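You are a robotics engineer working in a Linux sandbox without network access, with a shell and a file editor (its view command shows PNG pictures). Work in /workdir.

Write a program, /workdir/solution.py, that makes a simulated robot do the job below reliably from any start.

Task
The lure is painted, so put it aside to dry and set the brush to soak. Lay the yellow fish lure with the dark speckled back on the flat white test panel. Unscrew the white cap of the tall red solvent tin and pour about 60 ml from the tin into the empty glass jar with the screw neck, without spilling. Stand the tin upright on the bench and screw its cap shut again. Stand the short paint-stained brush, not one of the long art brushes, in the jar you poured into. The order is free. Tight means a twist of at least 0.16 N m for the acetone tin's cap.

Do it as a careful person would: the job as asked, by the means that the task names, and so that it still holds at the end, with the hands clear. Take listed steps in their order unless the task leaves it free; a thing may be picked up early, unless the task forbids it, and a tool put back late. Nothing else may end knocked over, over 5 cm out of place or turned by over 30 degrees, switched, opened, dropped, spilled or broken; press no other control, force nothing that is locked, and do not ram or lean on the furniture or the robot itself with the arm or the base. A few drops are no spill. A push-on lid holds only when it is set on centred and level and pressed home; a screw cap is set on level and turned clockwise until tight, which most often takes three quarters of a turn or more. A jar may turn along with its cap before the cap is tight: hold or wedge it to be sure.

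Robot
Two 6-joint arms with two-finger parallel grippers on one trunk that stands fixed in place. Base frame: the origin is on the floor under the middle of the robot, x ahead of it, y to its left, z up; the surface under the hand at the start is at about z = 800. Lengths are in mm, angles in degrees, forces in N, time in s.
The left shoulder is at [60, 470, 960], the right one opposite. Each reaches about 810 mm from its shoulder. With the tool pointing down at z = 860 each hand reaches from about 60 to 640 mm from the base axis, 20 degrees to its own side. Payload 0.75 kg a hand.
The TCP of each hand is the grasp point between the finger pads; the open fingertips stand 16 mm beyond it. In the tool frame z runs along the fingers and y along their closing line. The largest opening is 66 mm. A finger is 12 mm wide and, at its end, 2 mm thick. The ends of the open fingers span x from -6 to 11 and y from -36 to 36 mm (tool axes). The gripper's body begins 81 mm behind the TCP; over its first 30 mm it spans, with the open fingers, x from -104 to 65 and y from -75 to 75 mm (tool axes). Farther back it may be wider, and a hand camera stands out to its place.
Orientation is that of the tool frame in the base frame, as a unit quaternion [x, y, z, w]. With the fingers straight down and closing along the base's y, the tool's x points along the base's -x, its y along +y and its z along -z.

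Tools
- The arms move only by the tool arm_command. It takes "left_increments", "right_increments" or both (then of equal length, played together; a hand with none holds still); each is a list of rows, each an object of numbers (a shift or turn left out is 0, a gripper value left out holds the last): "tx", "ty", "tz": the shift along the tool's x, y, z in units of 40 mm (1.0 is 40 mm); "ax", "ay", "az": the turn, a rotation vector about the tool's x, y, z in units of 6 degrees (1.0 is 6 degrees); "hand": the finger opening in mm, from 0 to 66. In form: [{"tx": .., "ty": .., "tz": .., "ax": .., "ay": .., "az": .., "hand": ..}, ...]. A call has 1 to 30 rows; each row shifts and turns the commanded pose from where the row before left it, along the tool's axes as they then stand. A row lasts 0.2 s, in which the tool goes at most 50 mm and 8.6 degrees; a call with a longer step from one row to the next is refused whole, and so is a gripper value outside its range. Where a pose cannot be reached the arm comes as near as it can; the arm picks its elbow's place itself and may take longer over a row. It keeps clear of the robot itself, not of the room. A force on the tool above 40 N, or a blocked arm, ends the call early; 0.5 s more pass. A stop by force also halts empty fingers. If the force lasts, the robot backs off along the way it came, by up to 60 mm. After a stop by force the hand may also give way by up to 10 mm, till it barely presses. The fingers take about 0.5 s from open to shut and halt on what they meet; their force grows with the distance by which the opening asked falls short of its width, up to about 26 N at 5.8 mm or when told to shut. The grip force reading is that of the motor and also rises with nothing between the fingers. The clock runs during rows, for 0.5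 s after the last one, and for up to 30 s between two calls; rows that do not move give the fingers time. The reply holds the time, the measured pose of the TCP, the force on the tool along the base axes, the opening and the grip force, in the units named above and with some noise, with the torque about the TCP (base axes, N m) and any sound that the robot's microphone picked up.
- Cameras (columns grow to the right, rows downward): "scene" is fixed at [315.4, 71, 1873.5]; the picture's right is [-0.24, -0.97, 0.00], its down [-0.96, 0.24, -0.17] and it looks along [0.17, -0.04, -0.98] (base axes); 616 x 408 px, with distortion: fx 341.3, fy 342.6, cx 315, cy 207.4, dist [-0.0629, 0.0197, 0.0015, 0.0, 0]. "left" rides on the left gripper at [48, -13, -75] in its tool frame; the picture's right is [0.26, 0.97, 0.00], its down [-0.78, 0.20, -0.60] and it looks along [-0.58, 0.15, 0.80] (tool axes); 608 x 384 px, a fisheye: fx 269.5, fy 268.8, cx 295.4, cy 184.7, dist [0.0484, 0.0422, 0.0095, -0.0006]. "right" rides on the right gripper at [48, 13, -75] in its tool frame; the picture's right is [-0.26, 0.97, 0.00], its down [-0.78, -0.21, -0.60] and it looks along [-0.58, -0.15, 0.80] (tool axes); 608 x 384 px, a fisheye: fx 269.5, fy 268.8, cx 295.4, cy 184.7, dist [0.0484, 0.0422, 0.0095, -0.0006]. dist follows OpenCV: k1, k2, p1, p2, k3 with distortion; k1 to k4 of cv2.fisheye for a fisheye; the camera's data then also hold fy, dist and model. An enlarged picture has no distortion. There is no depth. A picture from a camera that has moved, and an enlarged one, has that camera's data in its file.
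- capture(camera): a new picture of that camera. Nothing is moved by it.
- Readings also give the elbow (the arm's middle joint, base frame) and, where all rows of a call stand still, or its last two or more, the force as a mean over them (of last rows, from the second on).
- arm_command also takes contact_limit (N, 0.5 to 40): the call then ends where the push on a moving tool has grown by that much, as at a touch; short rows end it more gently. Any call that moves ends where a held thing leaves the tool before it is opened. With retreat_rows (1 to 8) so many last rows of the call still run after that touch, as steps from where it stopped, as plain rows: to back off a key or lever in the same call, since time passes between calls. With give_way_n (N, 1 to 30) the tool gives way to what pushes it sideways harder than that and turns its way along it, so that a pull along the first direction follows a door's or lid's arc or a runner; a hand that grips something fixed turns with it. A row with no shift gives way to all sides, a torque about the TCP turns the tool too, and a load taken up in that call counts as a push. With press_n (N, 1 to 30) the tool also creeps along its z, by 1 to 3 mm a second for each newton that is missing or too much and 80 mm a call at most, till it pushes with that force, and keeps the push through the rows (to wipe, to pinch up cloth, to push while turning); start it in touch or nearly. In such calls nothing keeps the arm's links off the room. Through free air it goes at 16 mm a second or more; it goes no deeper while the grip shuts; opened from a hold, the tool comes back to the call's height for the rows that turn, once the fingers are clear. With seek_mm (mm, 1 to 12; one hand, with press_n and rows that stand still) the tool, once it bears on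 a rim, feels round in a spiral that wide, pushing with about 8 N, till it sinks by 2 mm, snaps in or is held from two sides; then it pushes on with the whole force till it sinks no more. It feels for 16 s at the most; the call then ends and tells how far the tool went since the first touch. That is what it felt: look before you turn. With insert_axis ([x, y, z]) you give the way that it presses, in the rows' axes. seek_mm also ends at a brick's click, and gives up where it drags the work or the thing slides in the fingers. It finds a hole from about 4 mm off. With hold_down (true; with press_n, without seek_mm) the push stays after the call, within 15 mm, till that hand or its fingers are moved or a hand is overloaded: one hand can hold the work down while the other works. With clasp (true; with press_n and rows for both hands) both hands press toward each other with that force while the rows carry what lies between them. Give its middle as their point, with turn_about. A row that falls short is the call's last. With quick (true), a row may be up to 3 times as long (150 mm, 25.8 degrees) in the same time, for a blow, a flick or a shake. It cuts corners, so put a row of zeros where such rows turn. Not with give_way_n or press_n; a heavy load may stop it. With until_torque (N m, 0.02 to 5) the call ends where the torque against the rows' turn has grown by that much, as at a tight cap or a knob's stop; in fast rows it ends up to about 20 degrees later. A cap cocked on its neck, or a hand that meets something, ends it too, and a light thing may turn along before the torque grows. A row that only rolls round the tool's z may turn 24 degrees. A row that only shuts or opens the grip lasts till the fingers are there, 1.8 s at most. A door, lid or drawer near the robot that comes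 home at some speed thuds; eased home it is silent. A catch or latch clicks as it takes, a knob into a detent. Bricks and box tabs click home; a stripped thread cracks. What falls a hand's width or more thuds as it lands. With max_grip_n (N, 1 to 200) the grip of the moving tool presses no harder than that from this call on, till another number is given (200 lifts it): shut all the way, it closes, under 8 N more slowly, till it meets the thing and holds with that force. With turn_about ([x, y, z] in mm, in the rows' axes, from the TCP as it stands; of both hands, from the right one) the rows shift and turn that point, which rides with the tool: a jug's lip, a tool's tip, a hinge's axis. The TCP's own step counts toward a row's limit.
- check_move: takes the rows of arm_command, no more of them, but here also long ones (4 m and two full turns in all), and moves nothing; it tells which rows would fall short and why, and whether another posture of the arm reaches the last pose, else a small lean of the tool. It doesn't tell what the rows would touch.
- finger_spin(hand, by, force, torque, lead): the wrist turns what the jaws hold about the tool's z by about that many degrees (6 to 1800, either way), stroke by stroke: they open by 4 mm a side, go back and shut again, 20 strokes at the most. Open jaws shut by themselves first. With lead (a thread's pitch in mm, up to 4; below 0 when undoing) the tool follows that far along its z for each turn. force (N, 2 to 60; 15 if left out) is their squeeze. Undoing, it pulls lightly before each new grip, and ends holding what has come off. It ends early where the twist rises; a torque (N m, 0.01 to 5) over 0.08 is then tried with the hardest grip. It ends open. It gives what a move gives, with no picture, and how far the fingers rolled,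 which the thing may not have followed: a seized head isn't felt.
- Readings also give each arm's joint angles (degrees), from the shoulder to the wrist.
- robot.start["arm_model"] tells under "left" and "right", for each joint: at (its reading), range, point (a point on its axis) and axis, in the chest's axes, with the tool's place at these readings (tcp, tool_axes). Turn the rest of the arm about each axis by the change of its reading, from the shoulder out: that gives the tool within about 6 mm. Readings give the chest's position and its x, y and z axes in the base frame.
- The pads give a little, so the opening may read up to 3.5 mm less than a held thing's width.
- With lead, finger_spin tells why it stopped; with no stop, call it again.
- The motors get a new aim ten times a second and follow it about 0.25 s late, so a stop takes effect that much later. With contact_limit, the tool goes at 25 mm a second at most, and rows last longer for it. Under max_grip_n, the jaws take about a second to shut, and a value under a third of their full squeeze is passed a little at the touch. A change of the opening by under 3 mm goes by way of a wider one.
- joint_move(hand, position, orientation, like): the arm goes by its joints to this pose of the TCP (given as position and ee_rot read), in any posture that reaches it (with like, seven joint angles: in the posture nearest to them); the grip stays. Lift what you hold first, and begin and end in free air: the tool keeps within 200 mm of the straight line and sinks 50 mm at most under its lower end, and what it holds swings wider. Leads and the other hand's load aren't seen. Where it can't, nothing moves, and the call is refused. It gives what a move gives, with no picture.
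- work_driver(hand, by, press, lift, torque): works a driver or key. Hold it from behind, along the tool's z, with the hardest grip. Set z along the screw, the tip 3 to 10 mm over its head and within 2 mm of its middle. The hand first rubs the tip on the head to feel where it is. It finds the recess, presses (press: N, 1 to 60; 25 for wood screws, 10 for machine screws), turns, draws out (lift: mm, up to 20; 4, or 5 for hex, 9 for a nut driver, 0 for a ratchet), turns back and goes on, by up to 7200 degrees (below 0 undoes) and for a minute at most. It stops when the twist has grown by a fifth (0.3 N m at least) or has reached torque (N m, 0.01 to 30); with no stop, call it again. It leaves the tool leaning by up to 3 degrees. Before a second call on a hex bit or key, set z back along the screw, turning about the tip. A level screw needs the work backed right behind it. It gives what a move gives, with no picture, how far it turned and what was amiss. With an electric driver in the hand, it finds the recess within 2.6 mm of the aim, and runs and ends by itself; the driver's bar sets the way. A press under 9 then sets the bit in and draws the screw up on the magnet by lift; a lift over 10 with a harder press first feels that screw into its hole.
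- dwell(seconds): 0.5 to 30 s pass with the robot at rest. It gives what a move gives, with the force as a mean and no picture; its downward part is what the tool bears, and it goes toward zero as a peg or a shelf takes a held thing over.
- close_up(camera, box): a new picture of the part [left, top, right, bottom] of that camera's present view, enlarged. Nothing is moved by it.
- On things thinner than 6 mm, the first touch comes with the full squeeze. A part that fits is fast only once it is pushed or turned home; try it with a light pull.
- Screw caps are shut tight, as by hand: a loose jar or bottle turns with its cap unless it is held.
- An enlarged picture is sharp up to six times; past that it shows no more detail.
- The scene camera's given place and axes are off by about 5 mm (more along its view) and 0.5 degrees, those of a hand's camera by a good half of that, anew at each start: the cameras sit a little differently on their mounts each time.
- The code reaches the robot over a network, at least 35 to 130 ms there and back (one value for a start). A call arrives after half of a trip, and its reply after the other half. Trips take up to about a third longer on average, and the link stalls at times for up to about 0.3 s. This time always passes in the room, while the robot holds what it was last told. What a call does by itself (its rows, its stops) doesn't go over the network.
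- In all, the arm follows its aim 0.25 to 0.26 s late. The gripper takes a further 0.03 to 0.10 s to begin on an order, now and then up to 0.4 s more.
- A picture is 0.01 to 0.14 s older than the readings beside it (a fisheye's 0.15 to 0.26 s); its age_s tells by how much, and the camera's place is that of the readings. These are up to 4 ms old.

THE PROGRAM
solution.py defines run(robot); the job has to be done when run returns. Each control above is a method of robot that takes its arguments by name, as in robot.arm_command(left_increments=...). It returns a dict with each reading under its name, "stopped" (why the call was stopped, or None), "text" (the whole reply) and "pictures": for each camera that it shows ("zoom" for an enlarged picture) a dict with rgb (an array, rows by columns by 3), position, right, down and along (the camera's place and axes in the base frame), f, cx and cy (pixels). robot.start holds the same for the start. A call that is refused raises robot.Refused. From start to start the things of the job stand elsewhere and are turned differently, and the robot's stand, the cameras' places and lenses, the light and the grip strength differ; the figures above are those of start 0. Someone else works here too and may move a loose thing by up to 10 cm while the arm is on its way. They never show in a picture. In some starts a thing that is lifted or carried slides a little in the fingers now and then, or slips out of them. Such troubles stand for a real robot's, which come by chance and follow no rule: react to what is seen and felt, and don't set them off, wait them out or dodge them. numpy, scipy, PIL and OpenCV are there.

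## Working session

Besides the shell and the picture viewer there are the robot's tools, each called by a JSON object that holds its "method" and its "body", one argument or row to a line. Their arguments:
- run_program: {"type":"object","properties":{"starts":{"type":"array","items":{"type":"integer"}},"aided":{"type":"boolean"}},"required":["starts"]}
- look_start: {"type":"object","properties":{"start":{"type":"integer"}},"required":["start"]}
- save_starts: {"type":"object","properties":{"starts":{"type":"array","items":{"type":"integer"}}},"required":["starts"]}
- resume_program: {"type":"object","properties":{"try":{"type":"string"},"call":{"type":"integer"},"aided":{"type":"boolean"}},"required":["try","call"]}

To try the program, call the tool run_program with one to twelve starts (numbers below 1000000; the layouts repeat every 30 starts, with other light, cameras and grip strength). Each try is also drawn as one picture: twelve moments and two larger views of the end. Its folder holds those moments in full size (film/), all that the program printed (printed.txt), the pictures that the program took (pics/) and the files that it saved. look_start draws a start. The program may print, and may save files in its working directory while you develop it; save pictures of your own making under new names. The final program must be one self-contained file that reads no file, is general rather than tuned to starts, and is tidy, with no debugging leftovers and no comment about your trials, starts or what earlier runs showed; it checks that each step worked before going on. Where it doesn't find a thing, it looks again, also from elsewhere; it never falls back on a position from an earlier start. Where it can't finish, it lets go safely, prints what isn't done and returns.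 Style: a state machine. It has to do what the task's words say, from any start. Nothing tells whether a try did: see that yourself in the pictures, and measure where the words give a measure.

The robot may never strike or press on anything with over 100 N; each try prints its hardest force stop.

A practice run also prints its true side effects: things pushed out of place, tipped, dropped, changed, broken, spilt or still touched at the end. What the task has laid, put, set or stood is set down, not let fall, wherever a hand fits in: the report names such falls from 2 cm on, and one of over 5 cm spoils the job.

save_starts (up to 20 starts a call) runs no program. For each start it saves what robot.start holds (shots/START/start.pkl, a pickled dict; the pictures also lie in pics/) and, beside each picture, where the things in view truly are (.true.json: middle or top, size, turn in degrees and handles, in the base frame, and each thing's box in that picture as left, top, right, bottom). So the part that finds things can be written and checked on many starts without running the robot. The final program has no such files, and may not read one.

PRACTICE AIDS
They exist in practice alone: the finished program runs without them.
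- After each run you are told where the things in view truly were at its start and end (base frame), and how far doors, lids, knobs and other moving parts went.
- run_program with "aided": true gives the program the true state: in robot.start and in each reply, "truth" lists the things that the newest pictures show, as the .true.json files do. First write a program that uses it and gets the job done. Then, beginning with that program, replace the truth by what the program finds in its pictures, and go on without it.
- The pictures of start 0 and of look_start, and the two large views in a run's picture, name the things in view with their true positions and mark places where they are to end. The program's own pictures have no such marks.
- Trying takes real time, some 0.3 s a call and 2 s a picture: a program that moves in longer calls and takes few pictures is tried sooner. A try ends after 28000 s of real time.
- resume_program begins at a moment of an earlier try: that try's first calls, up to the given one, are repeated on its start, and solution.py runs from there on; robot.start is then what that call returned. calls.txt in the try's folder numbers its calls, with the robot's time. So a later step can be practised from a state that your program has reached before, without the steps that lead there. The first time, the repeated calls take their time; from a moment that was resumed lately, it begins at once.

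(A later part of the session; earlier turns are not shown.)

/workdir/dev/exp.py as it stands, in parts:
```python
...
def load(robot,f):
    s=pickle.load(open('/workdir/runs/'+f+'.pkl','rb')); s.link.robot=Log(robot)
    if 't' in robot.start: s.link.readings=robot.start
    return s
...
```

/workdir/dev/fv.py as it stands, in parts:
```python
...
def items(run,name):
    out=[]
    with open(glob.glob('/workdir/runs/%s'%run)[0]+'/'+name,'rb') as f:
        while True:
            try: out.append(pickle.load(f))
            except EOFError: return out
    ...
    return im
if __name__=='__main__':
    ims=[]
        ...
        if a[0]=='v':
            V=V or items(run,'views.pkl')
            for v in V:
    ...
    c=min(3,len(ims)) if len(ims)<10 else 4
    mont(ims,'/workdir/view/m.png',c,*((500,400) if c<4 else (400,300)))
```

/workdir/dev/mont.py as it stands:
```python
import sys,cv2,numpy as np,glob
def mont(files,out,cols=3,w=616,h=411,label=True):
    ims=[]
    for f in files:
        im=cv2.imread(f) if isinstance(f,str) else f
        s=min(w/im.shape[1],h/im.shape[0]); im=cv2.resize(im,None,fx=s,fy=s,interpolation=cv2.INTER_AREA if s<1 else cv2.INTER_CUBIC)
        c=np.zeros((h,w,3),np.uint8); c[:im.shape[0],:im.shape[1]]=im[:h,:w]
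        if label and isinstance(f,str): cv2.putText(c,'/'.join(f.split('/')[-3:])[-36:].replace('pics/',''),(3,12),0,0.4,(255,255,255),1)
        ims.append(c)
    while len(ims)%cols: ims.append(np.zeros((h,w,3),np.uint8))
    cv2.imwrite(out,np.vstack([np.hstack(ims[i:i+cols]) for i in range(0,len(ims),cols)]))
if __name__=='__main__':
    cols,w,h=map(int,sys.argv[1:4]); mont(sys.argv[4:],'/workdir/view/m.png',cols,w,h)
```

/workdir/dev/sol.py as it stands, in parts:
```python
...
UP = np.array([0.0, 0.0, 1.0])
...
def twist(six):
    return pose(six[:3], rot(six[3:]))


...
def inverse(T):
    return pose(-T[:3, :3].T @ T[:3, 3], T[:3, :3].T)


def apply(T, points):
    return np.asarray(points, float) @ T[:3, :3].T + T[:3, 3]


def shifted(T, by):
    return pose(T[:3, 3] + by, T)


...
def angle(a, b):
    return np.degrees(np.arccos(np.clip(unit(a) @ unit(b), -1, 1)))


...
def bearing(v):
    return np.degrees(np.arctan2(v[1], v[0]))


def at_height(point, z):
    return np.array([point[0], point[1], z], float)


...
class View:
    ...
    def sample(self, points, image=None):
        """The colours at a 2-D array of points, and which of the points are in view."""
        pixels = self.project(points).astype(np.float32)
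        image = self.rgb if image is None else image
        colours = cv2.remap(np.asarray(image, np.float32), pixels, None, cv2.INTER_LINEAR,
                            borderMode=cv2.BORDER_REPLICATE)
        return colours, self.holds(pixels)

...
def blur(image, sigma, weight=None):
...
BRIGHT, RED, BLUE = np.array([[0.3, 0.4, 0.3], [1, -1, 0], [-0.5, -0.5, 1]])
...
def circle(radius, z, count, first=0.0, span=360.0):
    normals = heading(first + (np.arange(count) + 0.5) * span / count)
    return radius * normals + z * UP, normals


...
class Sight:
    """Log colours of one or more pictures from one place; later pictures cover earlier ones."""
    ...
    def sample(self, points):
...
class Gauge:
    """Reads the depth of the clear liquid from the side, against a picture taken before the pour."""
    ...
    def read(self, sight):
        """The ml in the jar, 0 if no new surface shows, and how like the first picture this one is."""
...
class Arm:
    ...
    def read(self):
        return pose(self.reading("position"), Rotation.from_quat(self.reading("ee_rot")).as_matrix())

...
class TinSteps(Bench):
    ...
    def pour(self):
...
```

{"method": "run_program", "body": {
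  "starts": [0,1,2,3,4,6,7,8,9,10,11,12],
  "aided": true
}}

```text
start 0: the program ran to its end; ended at 381 s after 205 calls; force stops 0; side effects: none; picture: runs/021_start0/film.png
truly, at the start (base frame, mm): yellow zander lure middle [366.0, 124.0, 810.0], turned -96.0 degrees; white test panel middle [488.0, 220.0, 802.0], turned -50.0 degrees; acetone tin middle [358.0, -108.0, 886.0], turned 114.0 degrees; waste paint jar middle [496.0, -290.0, 850.0], turned 15.0 degrees; painting bench top top [695.0, 250.0, 800.0], turned -90.0 degrees; stained paint brush middle [335.0, -224.0, 803.0], turned 61.0 degrees; acetone tin's cap middle [358.0, -108.0, 965.0], turned 114.0 degrees; plastic mixing cup middle [535.0, 15.0, 821.0], turned -90.0 degrees; china pot of red paint middle [540.0, -90.0, 815.0], turned -90.0 degrees; plastic mixing cup middle [580.0, 70.0, 821.0], turned -90.0 degrees; plastic mixing cup middle [600.0, -10.0, 821.0], turned -90.0 degrees; clean stirring stick middle [625.0, -130.0, 801.0], turned -94.0 degrees
truly, at the end (base frame, mm): yellow zander lure middle [485.0, 229.0, 814.0], turned 130.0 degrees; white test panel middle [488.0, 220.0, 802.0], turned -50.0 degrees; acetone tin middle [294.0, 81.0, 886.0], turned 136.0 degrees; waste paint jar middle [496.0, -290.0, 850.0], turned 15.0 degrees; painting bench top top [695.0, 250.0, 800.0], turned -90.0 degrees; stained paint brush middle [494.0, -284.0, 863.0], turned 178.0 degrees

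start 1: the program ran to its end; ended at 374 s after 208 calls; force stops 0; side effects: none; picture: runs/021_start1/film.png
truly, at the start (base frame, mm): yellow zander lure middle [372.0, 299.0, 810.0], turned 167.0 degrees; white test panel middle [609.0, 158.0, 802.0], turned -79.0 degrees; acetone tin middle [375.0, 40.0, 886.0], turned -15.0 degrees; waste paint jar middle [377.0, -128.0, 850.0], turned -20.0 degrees; painting bench top top [695.0, 200.0, 800.0], turned -90.0 degrees; stained paint brush middle [329.0, -343.0, 803.0], turned -179.0 degrees; acetone tin's cap middle [375.0, 40.0, 965.0], turned -15.0 degrees; plastic mixing cup middle [535.0, -35.0, 821.0], turned -90.0 degrees; china pot of red paint middle [540.0, -140.0, 815.0], turned -90.0 degrees; plastic mixing cup middle [580.0, 20.0, 821.0], turned -90.0 degrees; plastic mixing cup middle [600.0, -60.0, 821.0], turned -90.0 degrees; rinsing tub's lid middle [623.0, 401.0, 887.0], turned -90.0 degrees
truly, at the end (base frame, mm): yellow zander lure middle [612.0, 150.0, 814.0], turned -66.0 degrees; white test panel middle [609.0, 158.0, 802.0], turned -79.0 degrees; acetone tin middle [358.0, 179.0, 886.0], turned 14.0 degrees; waste paint jar middle [377.0, -128.0, 850.0], turned -20.0 degrees; painting bench top top [695.0, 200.0, 800.0], turned -90.0 degrees; stained paint brush middle [375.0, -126.0, 863.0], turned -146.0 degrees; acetone tin's cap middle [358.0, 179.0, 965.0], turned -147.0 degrees; sponge middle [550.0, -490.0, 816.0]; sanding block middle [555.0, 640.0, 815.0], turned -78.0 degrees

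start 2: the program ran to its end; ended at 392 s after 209 calls; force stops 0; side effects: none; picture: runs/021_start2/film.png
truly, at the start (base frame, mm): yellow zander lure middle [398.0, 439.0, 810.0], turned -19.0 degrees; white test panel middle [621.0, 334.0, 802.0], turned 127.0 degrees; acetone tin middle [465.0, 16.0, 886.0], turned 100.0 degrees; waste paint jar middle [414.0, -221.0, 850.0], turned -123.0 degrees; painting bench top top [695.0, 350.0, 800.0], turned -90.0 degrees; stained paint brush middle [307.0, -81.0, 803.0], turned -18.0 degrees; acetone tin's cap middle [465.0, 16.0, 965.0], turned 100.0 degrees; plastic mixing cup middle [535.0, 115.0, 821.0], turned -90.0 degrees; plastic mixing cup middle [580.0, 170.0, 821.0], turned -90.0 degrees; china pot of red paint middle [540.0, 10.0, 815.0], turned -90.0 degrees; plastic mixing cup middle [600.0, 90.0, 821.0], turned -90.0 degrees
truly, at the end (base frame, mm): yellow zander lure middle [627.0, 326.0, 814.0], turned -40.0 degrees; white test panel middle [621.0, 334.0, 802.0], turned 127.0 degrees; acetone tin middle [296.0, 75.0, 886.0], turned 146.0 degrees; waste paint jar middle [414.0, -221.0, 850.0], turned -123.0 degrees; painting bench top top [695.0, 350.0, 800.0], turned -90.0 degrees; stained paint brush middle [416.0, -221.0, 863.0], turned -85.0 degrees

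start 3: the program ran to its end; ended at 388 s after 211 calls; force stops 0; side effects: none; picture: runs/021_start3/film.png
truly, at the start (base frame, mm): yellow zander lure middle [411.0, 269.0, 810.0], turned 12.0 degrees; white test panel middle [595.0, 168.0, 802.0], turned -91.0 degrees; acetone tin middle [291.0, 18.0, 886.0], turned 179.0 degrees; waste paint jar middle [335.0, -92.0, 850.0], turned -98.0 degrees; painting bench top top [695.0, 250.0, 800.0], turned -90.0 degrees; stained paint brush middle [328.0, -247.0, 803.0], turned 149.0 degrees; acetone tin's cap middle [291.0, 18.0, 965.0], turned 179.0 degrees; china pot of red paint middle [540.0, -90.0, 815.0], turned -90.0 degrees; plastic mixing cup middle [535.0, 15.0, 821.0], turned -90.0 degrees; plastic mixing cup middle [580.0, 70.0, 821.0], turned -90.0 degrees; plastic mixing cup middle [600.0, -10.0, 821.0], turned -90.0 degrees
truly, at the end (base frame, mm): yellow zander lure middle [599.0, 160.0, 814.0], turned -57.0 degrees; white test panel middle [595.0, 168.0, 802.0], turned -91.0 degrees; acetone tin middle [306.0, 180.0, 886.0], turned -150.0 degrees; waste paint jar middle [336.0, -94.0, 850.0], turned -95.0 degrees; painting bench top top [695.0, 250.0, 800.0], turned -90.0 degrees; stained paint brush middle [334.0, -88.0, 863.0], turned -131.0 degrees; acetone tin's cap middle [306.0, 180.0, 965.0], turned 73.0 degrees; sponge middle [550.0, -440.0, 816.0]

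start 4: the program ran to its end; ended at 385 s after 214 calls; force stops 0; side effects: none; picture: runs/021_start4/film.png
truly, at the start (base frame, mm): yellow zander lure middle [267.0, 132.0, 810.0], turned -78.0 degrees; white test panel middle [475.0, 116.0, 802.0], turned 80.0 degrees; acetone tin middle [410.0, -51.0, 886.0], turned -138.0 degrees; waste paint jar middle [452.0, -228.0, 850.0], turned 131.0 degrees; painting bench top top [695.0, 250.0, 800.0], turned -90.0 degrees; stained paint brush middle [314.0, -206.0, 803.0], turned 156.0 degrees; acetone tin's cap middle [410.0, -51.0, 965.0], turned -138.0 degrees; plastic mixing cup middle [535.0, 15.0, 821.0], turned -90.0 degrees; china pot of red paint middle [540.0, -90.0, 815.0], turned -90.0 degrees; plastic mixing cup middle [580.0, 70.0, 821.0], turned -90.0 degrees; plastic mixing cup middle [600.0, -10.0, 821.0], turned -90.0 degrees
truly, at the end (base frame, mm): yellow zander lure middle [476.0, 110.0, 814.0], turned -87.0 degrees; white test panel middle [475.0, 116.0, 802.0], turned 80.0 degrees; acetone tin middle [334.0, 96.0, 886.0], turned -117.0 degrees; waste paint jar middle [452.0, -228.0, 850.0], turned 131.0 degrees; painting bench top top [695.0, 250.0, 800.0], turned -90.0 degrees; stained paint brush middle [457.0, -221.0, 859.0], turned -163.0 degrees

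start 6: the program ran to its end; ended at 372 s after 197 calls; force stops 0; side effects: none; picture: runs/021_start6/film.png
truly, at the start (base frame, mm): yellow zander lure middle [398.0, 284.0, 810.0], turned 156.0 degrees; white test panel middle [589.0, 364.0, 802.0], turned -176.0 degrees; acetone tin middle [405.0, 168.0, 886.0], turned -100.0 degrees; waste paint jar middle [477.0, -215.0, 850.0], turned 111.0 degrees; painting bench top top [745.0, 350.0, 800.0], turned -90.0 degrees; stained paint brush middle [353.0, -228.0, 803.0], turned 61.0 degrees; acetone tin's cap middle [405.0, 168.0, 965.0], turned -100.0 degrees; plastic mixing cup middle [585.0, 115.0, 821.0], turned -90.0 degrees
truly, at the end (base frame, mm): yellow zander lure middle [576.0, 364.0, 814.0], turned -176.0 degrees; white test panel middle [589.0, 364.0, 802.0], turned -176.0 degrees; acetone tin middle [320.0, 72.0, 886.0], turned -95.0 degrees; waste paint jar middle [477.0, -215.0, 850.0], turned 112.0 degrees; painting bench top top [745.0, 350.0, 800.0], turned -90.0 degrees; stained paint brush middle [475.0, -212.0, 863.0], turned 172.0 degrees

start 7: the program ran to its end; ended at 347 s after 206 calls; force stops 0; side effects: none; picture: runs/021_start7/film.png
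truly, at the start (base frame, mm): yellow zander lure middle [409.0, 189.0, 810.0], turned -73.0 degrees; white test panel middle [537.0, 233.0, 802.0], turned -107.0 degrees; acetone tin middle [276.0, -5.0, 886.0], turned 13.0 degrees; waste paint jar middle [467.0, -222.0, 850.0], turned -2.0 degrees; painting bench top top [695.0, 250.0, 800.0], turned -90.0 degrees; stained paint brush middle [295.0, -134.0, 803.0], turned -67.0 degrees; acetone tin's cap middle [276.0, -5.0, 965.0], turned 13.0 degrees; china pot of red paint middle [540.0, -90.0, 815.0], turned -90.0 degrees; plastic mixing cup middle [535.0, 15.0, 821.0], turned -90.0 degrees; plastic mixing cup middle [580.0, 70.0, 821.0], turned -90.0 degrees; plastic mixing cup middle [600.0, -10.0, 821.0], turned -90.0 degrees
truly, at the end (base frame, mm): yellow zander lure middle [529.0, 228.0, 814.0], turned -104.0 degrees; white test panel middle [536.0, 234.0, 802.0], turned -107.0 degrees; acetone tin middle [380.0, 99.0, 886.0], turned 11.0 degrees; waste paint jar middle [467.0, -222.0, 850.0], turned -2.0 degrees; painting bench top top [695.0, 250.0, 800.0], turned -90.0 degrees; stained paint brush middle [295.0, -134.0, 803.0], turned -67.0 degrees; acetone tin's cap middle [380.0, 99.0, 965.0], turned -138.0 degrees; rinsing tub's lid middle [623.0, 451.0, 887.0], turned -90.0 degrees; plastic mixing cup middle [580.0, 70.0, 821.0], turned -90.0 degrees; plastic mixing cup middle [535.0, 15.0, 821.0], turned -90.0 degrees; rinsing tub middle [623.0, 451.0, 843.0], turned -90.0 degrees; plastic mixing cup middle [600.0, -10.0, 821.0], turned -90.0 degrees; sponge middle [550.0, -440.0, 816.0]
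truly, parts that move: airbrush's paint lever turns from 0 (shut) to 22 (open) degrees: -0 at the start, -0 to -0 on the way, -0 at the end
CRASH

start 8: the program ran to its end; ended at 373 s after 208 calls; force stops 0; side effects: none; picture: runs/021_start8/film.png
truly, at the start (base frame, mm): yellow zander lure middle [305.0, 204.0, 810.0], turned -111.0 degrees; white test panel middle [671.0, 209.0, 803.0], turned 7.0 degrees; acetone tin middle [339.0, 7.0, 886.0], turned 122.0 degrees; waste paint jar middle [447.0, -130.0, 850.0], turned 37.0 degrees; painting bench top top [695.0, 250.0, 800.0], turned -90.0 degrees; stained paint brush middle [315.0, -353.0, 803.0], turned -53.0 degrees; acetone tin's cap middle [339.0, 7.0, 965.0], turned 122.0 degrees; china pot of red paint middle [540.0, -90.0, 815.0], turned -90.0 degrees; plastic mixing cup middle [535.0, 15.0, 821.0], turned -90.0 degrees; plastic mixing cup middle [580.0, 70.0, 821.0], turned -90.0 degrees
truly, at the end (base frame, mm): yellow zander lure middle [676.0, 206.0, 814.0], turned -5.0 degrees; white test panel middle [671.0, 207.0, 803.0], turned 8.0 degrees; acetone tin middle [321.0, 81.0, 886.0], turned 126.0 degrees; waste paint jar middle [447.0, -130.0, 850.0], turned 37.0 degrees; painting bench top top [695.0, 250.0, 800.0], turned -90.0 degrees; stained paint brush middle [448.0, -129.0, 863.0], turned -173.0 degrees; sponge middle [550.0, -440.0, 816.0]
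truly, parts that move: airbrush's paint lever turns from 0 (shut) to 22 (open) degrees: -0 at the start, -0 to -0 on the way, -0 at the end; airbrush trigger slides from 0 (shut) to 2 (open) mm: -0 at the start, -0 to -0 on the way, -0 at the end

start 9: the program ran to its end; ended at 394 s after 214 calls; force stops 0; side effects: none; picture: runs/021_start9/film.png
truly, at the start (base frame, mm): yellow zander lure middle [358.0, 147.0, 810.0], turned 117.0 degrees; white test panel middle [569.0, 165.0, 802.0], turned -69.0 degrees; acetone tin middle [307.0, -47.0, 886.0], turned 58.0 degrees; waste paint jar middle [466.0, -273.0, 850.0], turned -65.0 degrees; painting bench top top [695.0, 250.0, 800.0], turned -90.0 degrees; stained paint brush middle [354.0, -154.0, 803.0], turned -98.0 degrees; acetone tin's cap middle [307.0, -47.0, 965.0], turned 58.0 degrees; plastic mixing cup middle [535.0, 15.0, 821.0], turned -90.0 degrees; china pot of red paint middle [540.0, -90.0, 815.0], turned -90.0 degrees; plastic mixing cup middle [580.0, 70.0, 821.0], turned -90.0 degrees
truly, at the end (base frame, mm): yellow zander lure middle [573.0, 160.0, 814.0], turned -69.0 degrees; white test panel middle [567.0, 164.0, 802.0], turned -69.0 degrees; acetone tin middle [300.0, 58.0, 886.0], turned 56.0 degrees; waste paint jar middle [466.0, -273.0, 850.0], turned -65.0 degrees; painting bench top top [695.0, 250.0, 800.0], turned -90.0 degrees; stained paint brush middle [469.0, -273.0, 863.0], turned 180.0 degrees

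start 10: the program ran to its end; ended at 448 s after 257 calls; force stops 0; side effects: none; picture: runs/021_start10/film.png
truly, at the start (base frame, mm): yellow zander lure middle [337.0, 280.0, 810.0], turned -148.0 degrees; white test panel middle [493.0, 232.0, 802.0], turned -160.0 degrees; acetone tin middle [385.0, -91.0, 886.0], turned 180.0 degrees; waste paint jar middle [423.0, -295.0, 850.0], turned -107.0 degrees; painting bench top top [695.0, 250.0, 800.0], turned -90.0 degrees; stained paint brush middle [306.0, -102.0, 803.0], turned -86.0 degrees; acetone tin's cap middle [385.0, -91.0, 965.0], turned 180.0 degrees; china pot of red paint middle [540.0, -90.0, 815.0], turned -90.0 degrees; plastic mixing cup middle [535.0, 15.0, 821.0], turned -90.0 degrees; plastic mixing cup middle [580.0, 70.0, 821.0], turned -90.0 degrees; plastic mixing cup middle [600.0, -10.0, 821.0], turned -90.0 degrees
truly, at the end (base frame, mm): yellow zander lure middle [499.0, 236.0, 814.0], turned 21.0 degrees; white test panel middle [493.0, 232.0, 802.0], turned -160.0 degrees; acetone tin middle [316.0, 80.0, 886.0], turned -167.0 degrees; waste paint jar middle [423.0, -295.0, 850.0], turned -107.0 degrees; painting bench top top [695.0, 250.0, 800.0], turned -90.0 degrees; stained paint brush middle [434.0, -292.0, 860.0], turned -174.0 degrees
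soak_brush: the right arm was stopped in row 3 (right hand): the held thing left the tool; the comma

start 11: the program ran to its end; ended at 375 s after 204 calls; force stops 0; side effects: none; picture: runs/021_start11/film.png
truly, at the start (base frame, mm): yellow zander lure middle [376.0, 302.0, 810.0], turned -177.0 degrees; white test panel middle [535.0, 327.0, 802.0], turned -97.0 degrees; acetone tin middle [494.0, 89.0, 886.0], turned 78.0 degrees; waste paint jar middle [482.0, -180.0, 850.0], turned 17.0 degrees; painting bench top top [745.0, 300.0, 800.0], turned -90.0 degrees; stained paint brush middle [378.0, -242.0, 803.0], turned -87.0 degrees; acetone tin's cap middle [494.0, 89.0, 965.0], turned 78.0 degrees; plastic mixing cup middle [585.0, 65.0, 821.0], turned -90.0 degrees; china pot of red paint middle [590.0, -40.0, 815.0], turned -90.0 degrees; plastic mixing cup middle [630.0, 120.0, 821.0], turned -90.0 degrees
truly, at the end (base frame, mm): yellow zander lure middle [539.0, 340.0, 814.0], turned 83.0 degrees; white test panel middle [535.0, 327.0, 802.0], turned -97.0 degrees; acetone tin middle [334.0, 98.0, 886.0], turned 85.0 degrees; waste paint jar middle [482.0, -180.0, 850.0], turned 17.0 degrees; painting bench top top [745.0, 300.0, 800.0], turned -90.0 degrees; stained paint brush middle [480.0, -177.0, 863.0], turned -176.0 degrees

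start 12: the program ran to its end; ended at 398 s after 226 calls; force stops 0; side effects: none; picture: runs/021_start12/film.png
truly, at the start (base frame, mm): yellow zander lure middle [393.0, 74.0, 810.0], turned 3.0 degrees; white test panel middle [468.0, 172.0, 802.0], turned -154.0 degrees; acetone tin middle [284.0, -32.0, 886.0], turned -37.0 degrees; waste paint jar middle [484.0, -204.0, 850.0], turned -78.0 degrees; painting bench top top [695.0, 250.0, 800.0], turned -90.0 degrees; stained paint brush middle [291.0, -293.0, 803.0], turned -9.0 degrees; acetone tin's cap middle [284.0, -32.0, 965.0], turned -37.0 degrees; plastic mixing cup middle [535.0, 15.0, 821.0], turned -90.0 degrees; plastic mixing cup middle [580.0, 70.0, 821.0], turned -90.0 degrees; china pot of red paint middle [540.0, -90.0, 815.0], turned -90.0 degrees
truly, at the end (base frame, mm): yellow zander lure middle [481.0, 172.0, 814.0], turned 26.0 degrees; white test panel middle [468.0, 172.0, 802.0], turned -154.0 degrees; acetone tin middle [341.0, 141.0, 886.0], turned -35.0 degrees; waste paint jar middle [484.0, -204.0, 850.0], turned -78.0 degrees; painting bench top top [695.0, 250.0, 800.0], turned -90.0 degrees; stained paint brush middle [482.0, -200.0, 863.0], turned -158.0 degrees
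pick_brush: the right hand has not got the brush
```

```bash
cd /workdir; python3 dev/sm.py 021
```

```text
0 done 4 ml 48@89 51@89 60@90 61@70 | lure [-3, 9, 12] cap [0, 0, 79] tilt 0 brush [-2, 6, 13] 90
     137 SLID cap [0, 6, -2] t0
     198 SLID brush [1, 7, 5] t90
     202 SLID brush [0, 1, -8] t90
1 done 4 ml 33@89 46@90 62@90 63@70 | lure [3, -8, 12] cap [0, 0, 79] tilt 0 brush [-2, 2, 13] 90
2 done 4 ml 41@89 53@89 58@89 55@69 | lure [6, -8, 12] cap [0, 0, 79] tilt 0 brush [2, 0, 13] 90
3 done 4 ml 39@89 54@89 65@89 58@69 | lure [4, -8, 12] cap [0, 0, 79] tilt 0 brush [-2, 6, 13] 90
     100 SLID cap [-6, -2, -1] t0
     108 MOVED jar [1, -2, 0, 3, 0]
     145 SLID cap [6, 4, 1] t1
     208 SLID brush [1, 1, -6] t90
4 done 4 ml 12@77 11@80 12@83 15@86 56@89 64@89 66@69 | lure [1, -6, 12] cap [0, 0, 79] tilt 0 brush [5, 7, 9] 67
     211 SLID brush [6, 4, -8] t67
6 done 4 ml 7@81 38@88 64@88 58@68 | lure [-13, 0, 12] cap [0, 0, 79] tilt 0 brush [-2, 3, 13] 90
7 done running ml 6@85 42@88 54@88 53@88 56@88 72@89 64@69 | lure [-7, -6, 12] cap [0, 0, 79] tilt 0 brush [-172, 88, -47] 0
     147 SLID cap [-7, 2, 3] t0
     155 SLID cap [5, -4, -2] t1
     CRASH Traceback (most recent call last):
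8 done 4 ml 44@89 62@89 59@69 | lure [5, -1, 11] cap [0, 0, 79] tilt 0 brush [1, 1, 13] 90
9 done 4 ml 10@81 15@84 52@87 43@87 58@88 59@68 | lure [6, -4, 12] cap [0, 0, 79] tilt 0 brush [3, 0, 13] 90
     107 SLID cap [-5, -3, 2] t53
     211 SLID brush [2, 1, -6] t90
10 done 4 ml 10@77 11@80 10@83 12@86 54@89 65@89 67@69 | lure [6, 4, 12] cap [0, 0, 79] tilt 0 brush [11, 3, 10] 71
     108 SLID tin [-5, 5, -4] t3
     144 SLID tin [4, -7, 3] t3
     166 SLID cap [1, -1, 6] t1
     220 SLID brush [-5, 15, -69] t9
     TROUBLE soak_brush the right arm was stopped in row 3 (right hand): the held thing left the tool; the com
     250 SLID brush [2, 6, 1] t79
     254 SLID brush [9, 1, -9] t71
11 done 4 ml 6@77 7@80 6@83 21@86 49@88 61@88 55@69 | lure [4, 13, 12] cap [0, 0, 79] tilt 0 brush [-2, 3, 13] 90
     101 SLID tin [-6, -1, 0] t1
     196 SLID brush [1, -8, 3] t81
     201 SLID brush [0, 1, -7] t90
12 done 4 ml 6@81 27@88 55@90 61@90 75@69 | lure [13, 0, 12] cap [0, 0, 79] tilt 0 brush [-2, 4, 13] 90
     137 SLID cap [6, 2, 1] t1
     145 SLID cap [-5, -3, 2] t0
     193 MOVED brush [19, -79, 0, -9, 9]
     TROUBLE pick_brush the right hand has not got the brush
```

```bash
cd /workdir; tail -22 runs/021_start7/out.txt | grep -A14 Traceback | tail -12 | cut -c1-160;  tail -8 runs/021_start7/out.txt | cut -c1-160; cat > dev/ln.sh <<'EOF'
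#!/bin/bash
# ln.sh RUN from to [width]
awk -v a=$2 -v b=$3 '/^  [0-9]+ /{n=$1} n>=a && n<=b' /workdir/runs/$1/out.txt | sed -E 's/ +/ /g; s/\[ /[/g; s/ M[-0-9.]+\/[-0-9.]+//' | cut -c1-${4:-190}
EOF
chmod +x dev/ln.sh; dev/ln.sh 021_start3 103 110; dev/ln.sh 021_start10 96 112 | grep -E ' r p|marks|fit'; dev/ln.sh 021_start12 189 194;  dev/ln.sh 021_start10 219 221; dev/ln.sh 021_start10 249 251
```

```text
  File "/workdir/dev/sol.py", line 982, in margins
    balls = np.vstack(self.body(arm, q))
                      ~~~~~~~~~^^^^^^^^
  File "/workdir/dev/sol.py", line 947, in body
    elbow, wrist, T = arm.chain.frames(q + arm.rig.offsets(arm.side))
                                       ~~^~~~~~~~~~~~~~~~~~~~~~~~~~~
TypeError: unsupported operand type(s) for +: 'NoneType' and 'float'

 103 208 pour/go l p[453.9 277.8 1007.5] e219.7 q[7 19 86 43 88 -19] w29.2 F16/-1 tin[252,-37,917,-162,1]e[5,1,1] cap[453,278,1000,19,45]e[0,5,-2] 
 104 212 pour/go l p[438.7 84.6 905.5] e1.2 q[26 44 74 66 80 -114] w29.2 F18/4 tin[251,-37,917,-162,1]e[4,0,0] cap[438,83,902,-46,65]e[2,5,-1] 
 fit pour/confirm 0.83 1.00 [328.7 -97. 800. ] d [0. 0.2 0. 0. 0. 0. ]
 106 215 tip/move r p[274. -54.1 912.2] e2.3 q[64 22 138 9 -67 42] w47.6 F8/7 tin[278,-55,913,-152,45]e[4,0,1] cap[438,82,902,-46,65]e[2,4,-1] 
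 107 look pour/tip right marks 0
 108 216 settle/nudge r p[275. -58.2 911.6] e2.2 q[64 22 138 10 -68 42] w47.6 F6/4 tin[280,-59,912,-152,45]e[5,0,0] jar[336,-94,850,-95,0] 
 109 look pour/tip left marks 0
 fit pour/tip/__init__ 0.57 0.97 [331.6 -98.5 800.2] d [-0. -3.2 0.2 0. 0. 0. ]
 97 look uncap/grip_cap/cap_top left marks 36
 fit uncap/grip_cap/cap_top 0.86 1.00 [317.9 78.8 979. ] d [-0.6 -0.6 -0.7 0. 0. 0. ]
 108 211 pour/carry r p[391.3 -201.9 916.8] e2.5 q[54 18 142 41 -66 -17] w46.4 F17/-12 tin[381,-198,916,150,3]e[-10,4,-2] cap[228,560,1099,-141,1]e[-1,0,-1] 
 fit pour/confirm 0.89 1.00 [423.7 -295.4 800. ] d [0.2 0. 0. 0. 0. 0. ]
 112 225 tip/move r p[402.8 -229.7 911.8] e1.9 q[43 19 147 21 -71 36] w46.4 F8/5 tin[393,-227,911,159,45]e[-10,4,-1] cap[451,-92,904,-44,66]e[-2,1,1] 
 190 341 pick_brush/grip r p[223.4 -561.5 1107. ] e7.4 q[-30 -31 109 2 105 2] w29.9 F7/-7 
 191 344 pick_brush/go r p[246.4 -283.6 886.1] e2.2 q[68 -10 145 -45 50 114] w29.9 F8/7 
 192 look pick_brush right marks 32
 fit pick_brush/confirm 0.72 0.91 [294.9 -294.1 800. ] d [1.4 -1.3 0. 0. 0. 0.9]
 193 346 sink/move r p[247.7 -286.5 829.1] e1.8 q[67 2 149 -60 40 133] w29.9 F8/7 brush[310,-372,803,-18,9] 
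 194 347 sink/nudge r p[247.6 -288.4 818.8] e0.7 q[67 4 150 -64 38 138] w29.9 F9/8 
 219 400 pick_brush/move r p[304.1 -62.7 884.8] e2.1 q[60 34 74 -3 80 144] w3.6 F10/-9 brush[308,-102,868,-86,4]e[2,2,-3] 
STATE soak_brush call 219 t 399.9 cpu 40
 220 401 soak_brush/go r p[304.8 -63.2 889.9] e292.5 q[60 33 75 -2 79 143] w0.0 F20/-1 brush[303,-87,803,-81,9]e[-3,17,-72] row 3 (right hand): the held thing left the tool
TROUBLE soak_brush the right arm was stopped in row 3 (right hand): the held thing left the tool; the commanded pose is now the measured one
STATE pick_brush call 220 t 401.1 cpu 40
 221 402 pick_brush/withdraw/grip r p[305.3 -63. 890.2] e0.4 q[60 33 75 -3 79 144] w20.0 F21/-2 
 249 430 pick_brush/move r p[293.2 -48.8 886.9] e2.6 q[63 36 71 -4 82 141] w2.7 F9/-8 brush[300,-89,873,-81,4]e[-1,1,0] 
STATE soak_brush call 249 t 429.5 cpu 41
 250 435 soak_brush/go r p[415.2 -298.4 1025.8] e3.7 q[38 -16 141 70 -29 120] w2.7 F14/-2 brush[423,-292,983,-168,79]e[1,7,1] 
 251 capture brush[423,-293,983,-168,79]e[1,6,1]
 251 look soak_brush right marks 113
```

```bash
cd /workdir/dev; cat > lev2.py <<'EOF'
from fv import *
import os
def pours(run):
    f='/workdir/runs/%s/pour.pkl'%run
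    if not os.path.exists(f): pickle.dump([v for v in items(run,'views.pkl') if 'pour' in v['who'] or 'tip' in v['who']],open(f,'wb'))
    return pickle.load(open(f,'rb'))
def tilt(v): a=v['arms']['right']; return angle((a['T']@a['hold'])[:3,2],UP)
if __name__=='__main__':
    ims=[]
    for run in sys.argv[1:]:
        V=[v for v in pours(run) if 'glance' in v['who']]; G=Gauge(Sight(V[0]['view']),V[0]['things']['jar'][:3,3]); m=G.before.mean((0,1))
        def rgb(x): return np.clip(np.exp(x-m)*110,0,255).astype(np.uint8)[...,::-1].copy()
        ims.append(rgb(G.before))
        for v in [V[7],V[-2],V[-1]]:
            ml,l=G.read(Sight(v['view'])); d=G.dbg[1]
            if v is V[-1]: ims.append(rgb(d+G.before))
            im=cv2.cvtColor(np.clip(128+400*blur(d@np.float32(BLUE),1.5),0,255).astype(np.uint8),cv2.COLOR_GRAY2BGR); cv2.putText(im,'%s %.0f@%.0f'%(run[4:],ml,tilt(v)),(5,25),0,0.8,(255,0,255),2); ims.append(im)
    mont(ims,'/workdir/view/m.png',5,300,280)
EOF
python3 lev2.py 021_start4 021_start7 021_start11 021_start12
```

```text
(no output)
```

View /workdir/view/m.png

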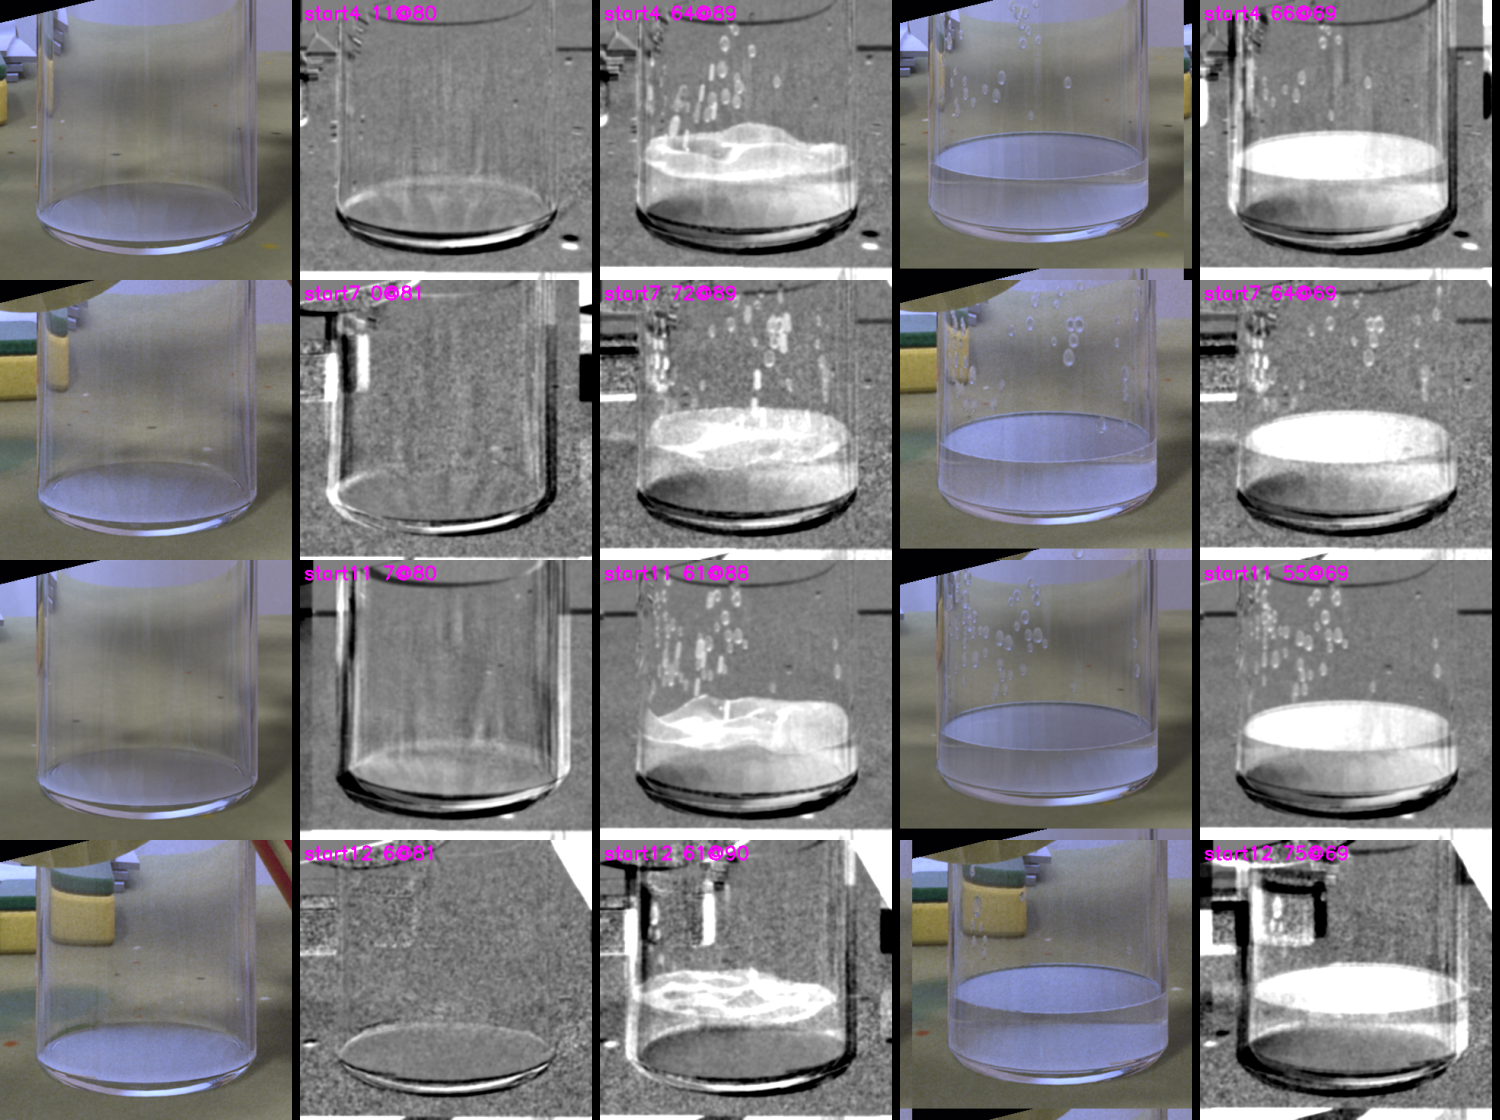

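```bash
cd /workdir/dev
cat > t6.py <<'EOF'
from lev2 import *
np.set_printoptions(precision=1,suppress=True,linewidth=200)
ims=[]
for k in [0,1,2,3,4,6,7,8,9,10,11,12]:
    v=[v for v in pours('021_start%d'%k) if v['camera']=='scene' and 'tip' in v['who']][0]
    a=v['arms']['right']; tin=a['T']@a['hold']; view=v['view']
    off=v['things']['jar'][:3,3]-at_height(v['truth']['jar'],800); true=shifted(tin,v['truth']['tin'][:3]+off-apply(tin,[0,0,86]))
    z,x=np.meshgrid(np.arange(10,200,.5),np.arange(-45,45,.5))
    eye=apply(inverse(true),view.eye); F=true@twist([0,0,0,0,0,bearing(eye)])
    c,_=view.sample(apply(F,np.stack([0*x,x,z],-1))); c=np.clip(c/c.mean((0,1))*100,0,255).astype(np.uint8)[...,::-1].copy()
    for zz,r in ((132,26),(146,26),(158,13),(172,13),(60,26),(110,26)):
        for s in (1,-1): cv2.circle(c,(int((zz-10)*2),int((s*r+45)*2)),2,(0,255,0),-1)
    ims.append(c)
mont(ims,'/workdir/view/m.png',3,500,237)
EOF
python3 t6.py
```

```text
(no output)
```

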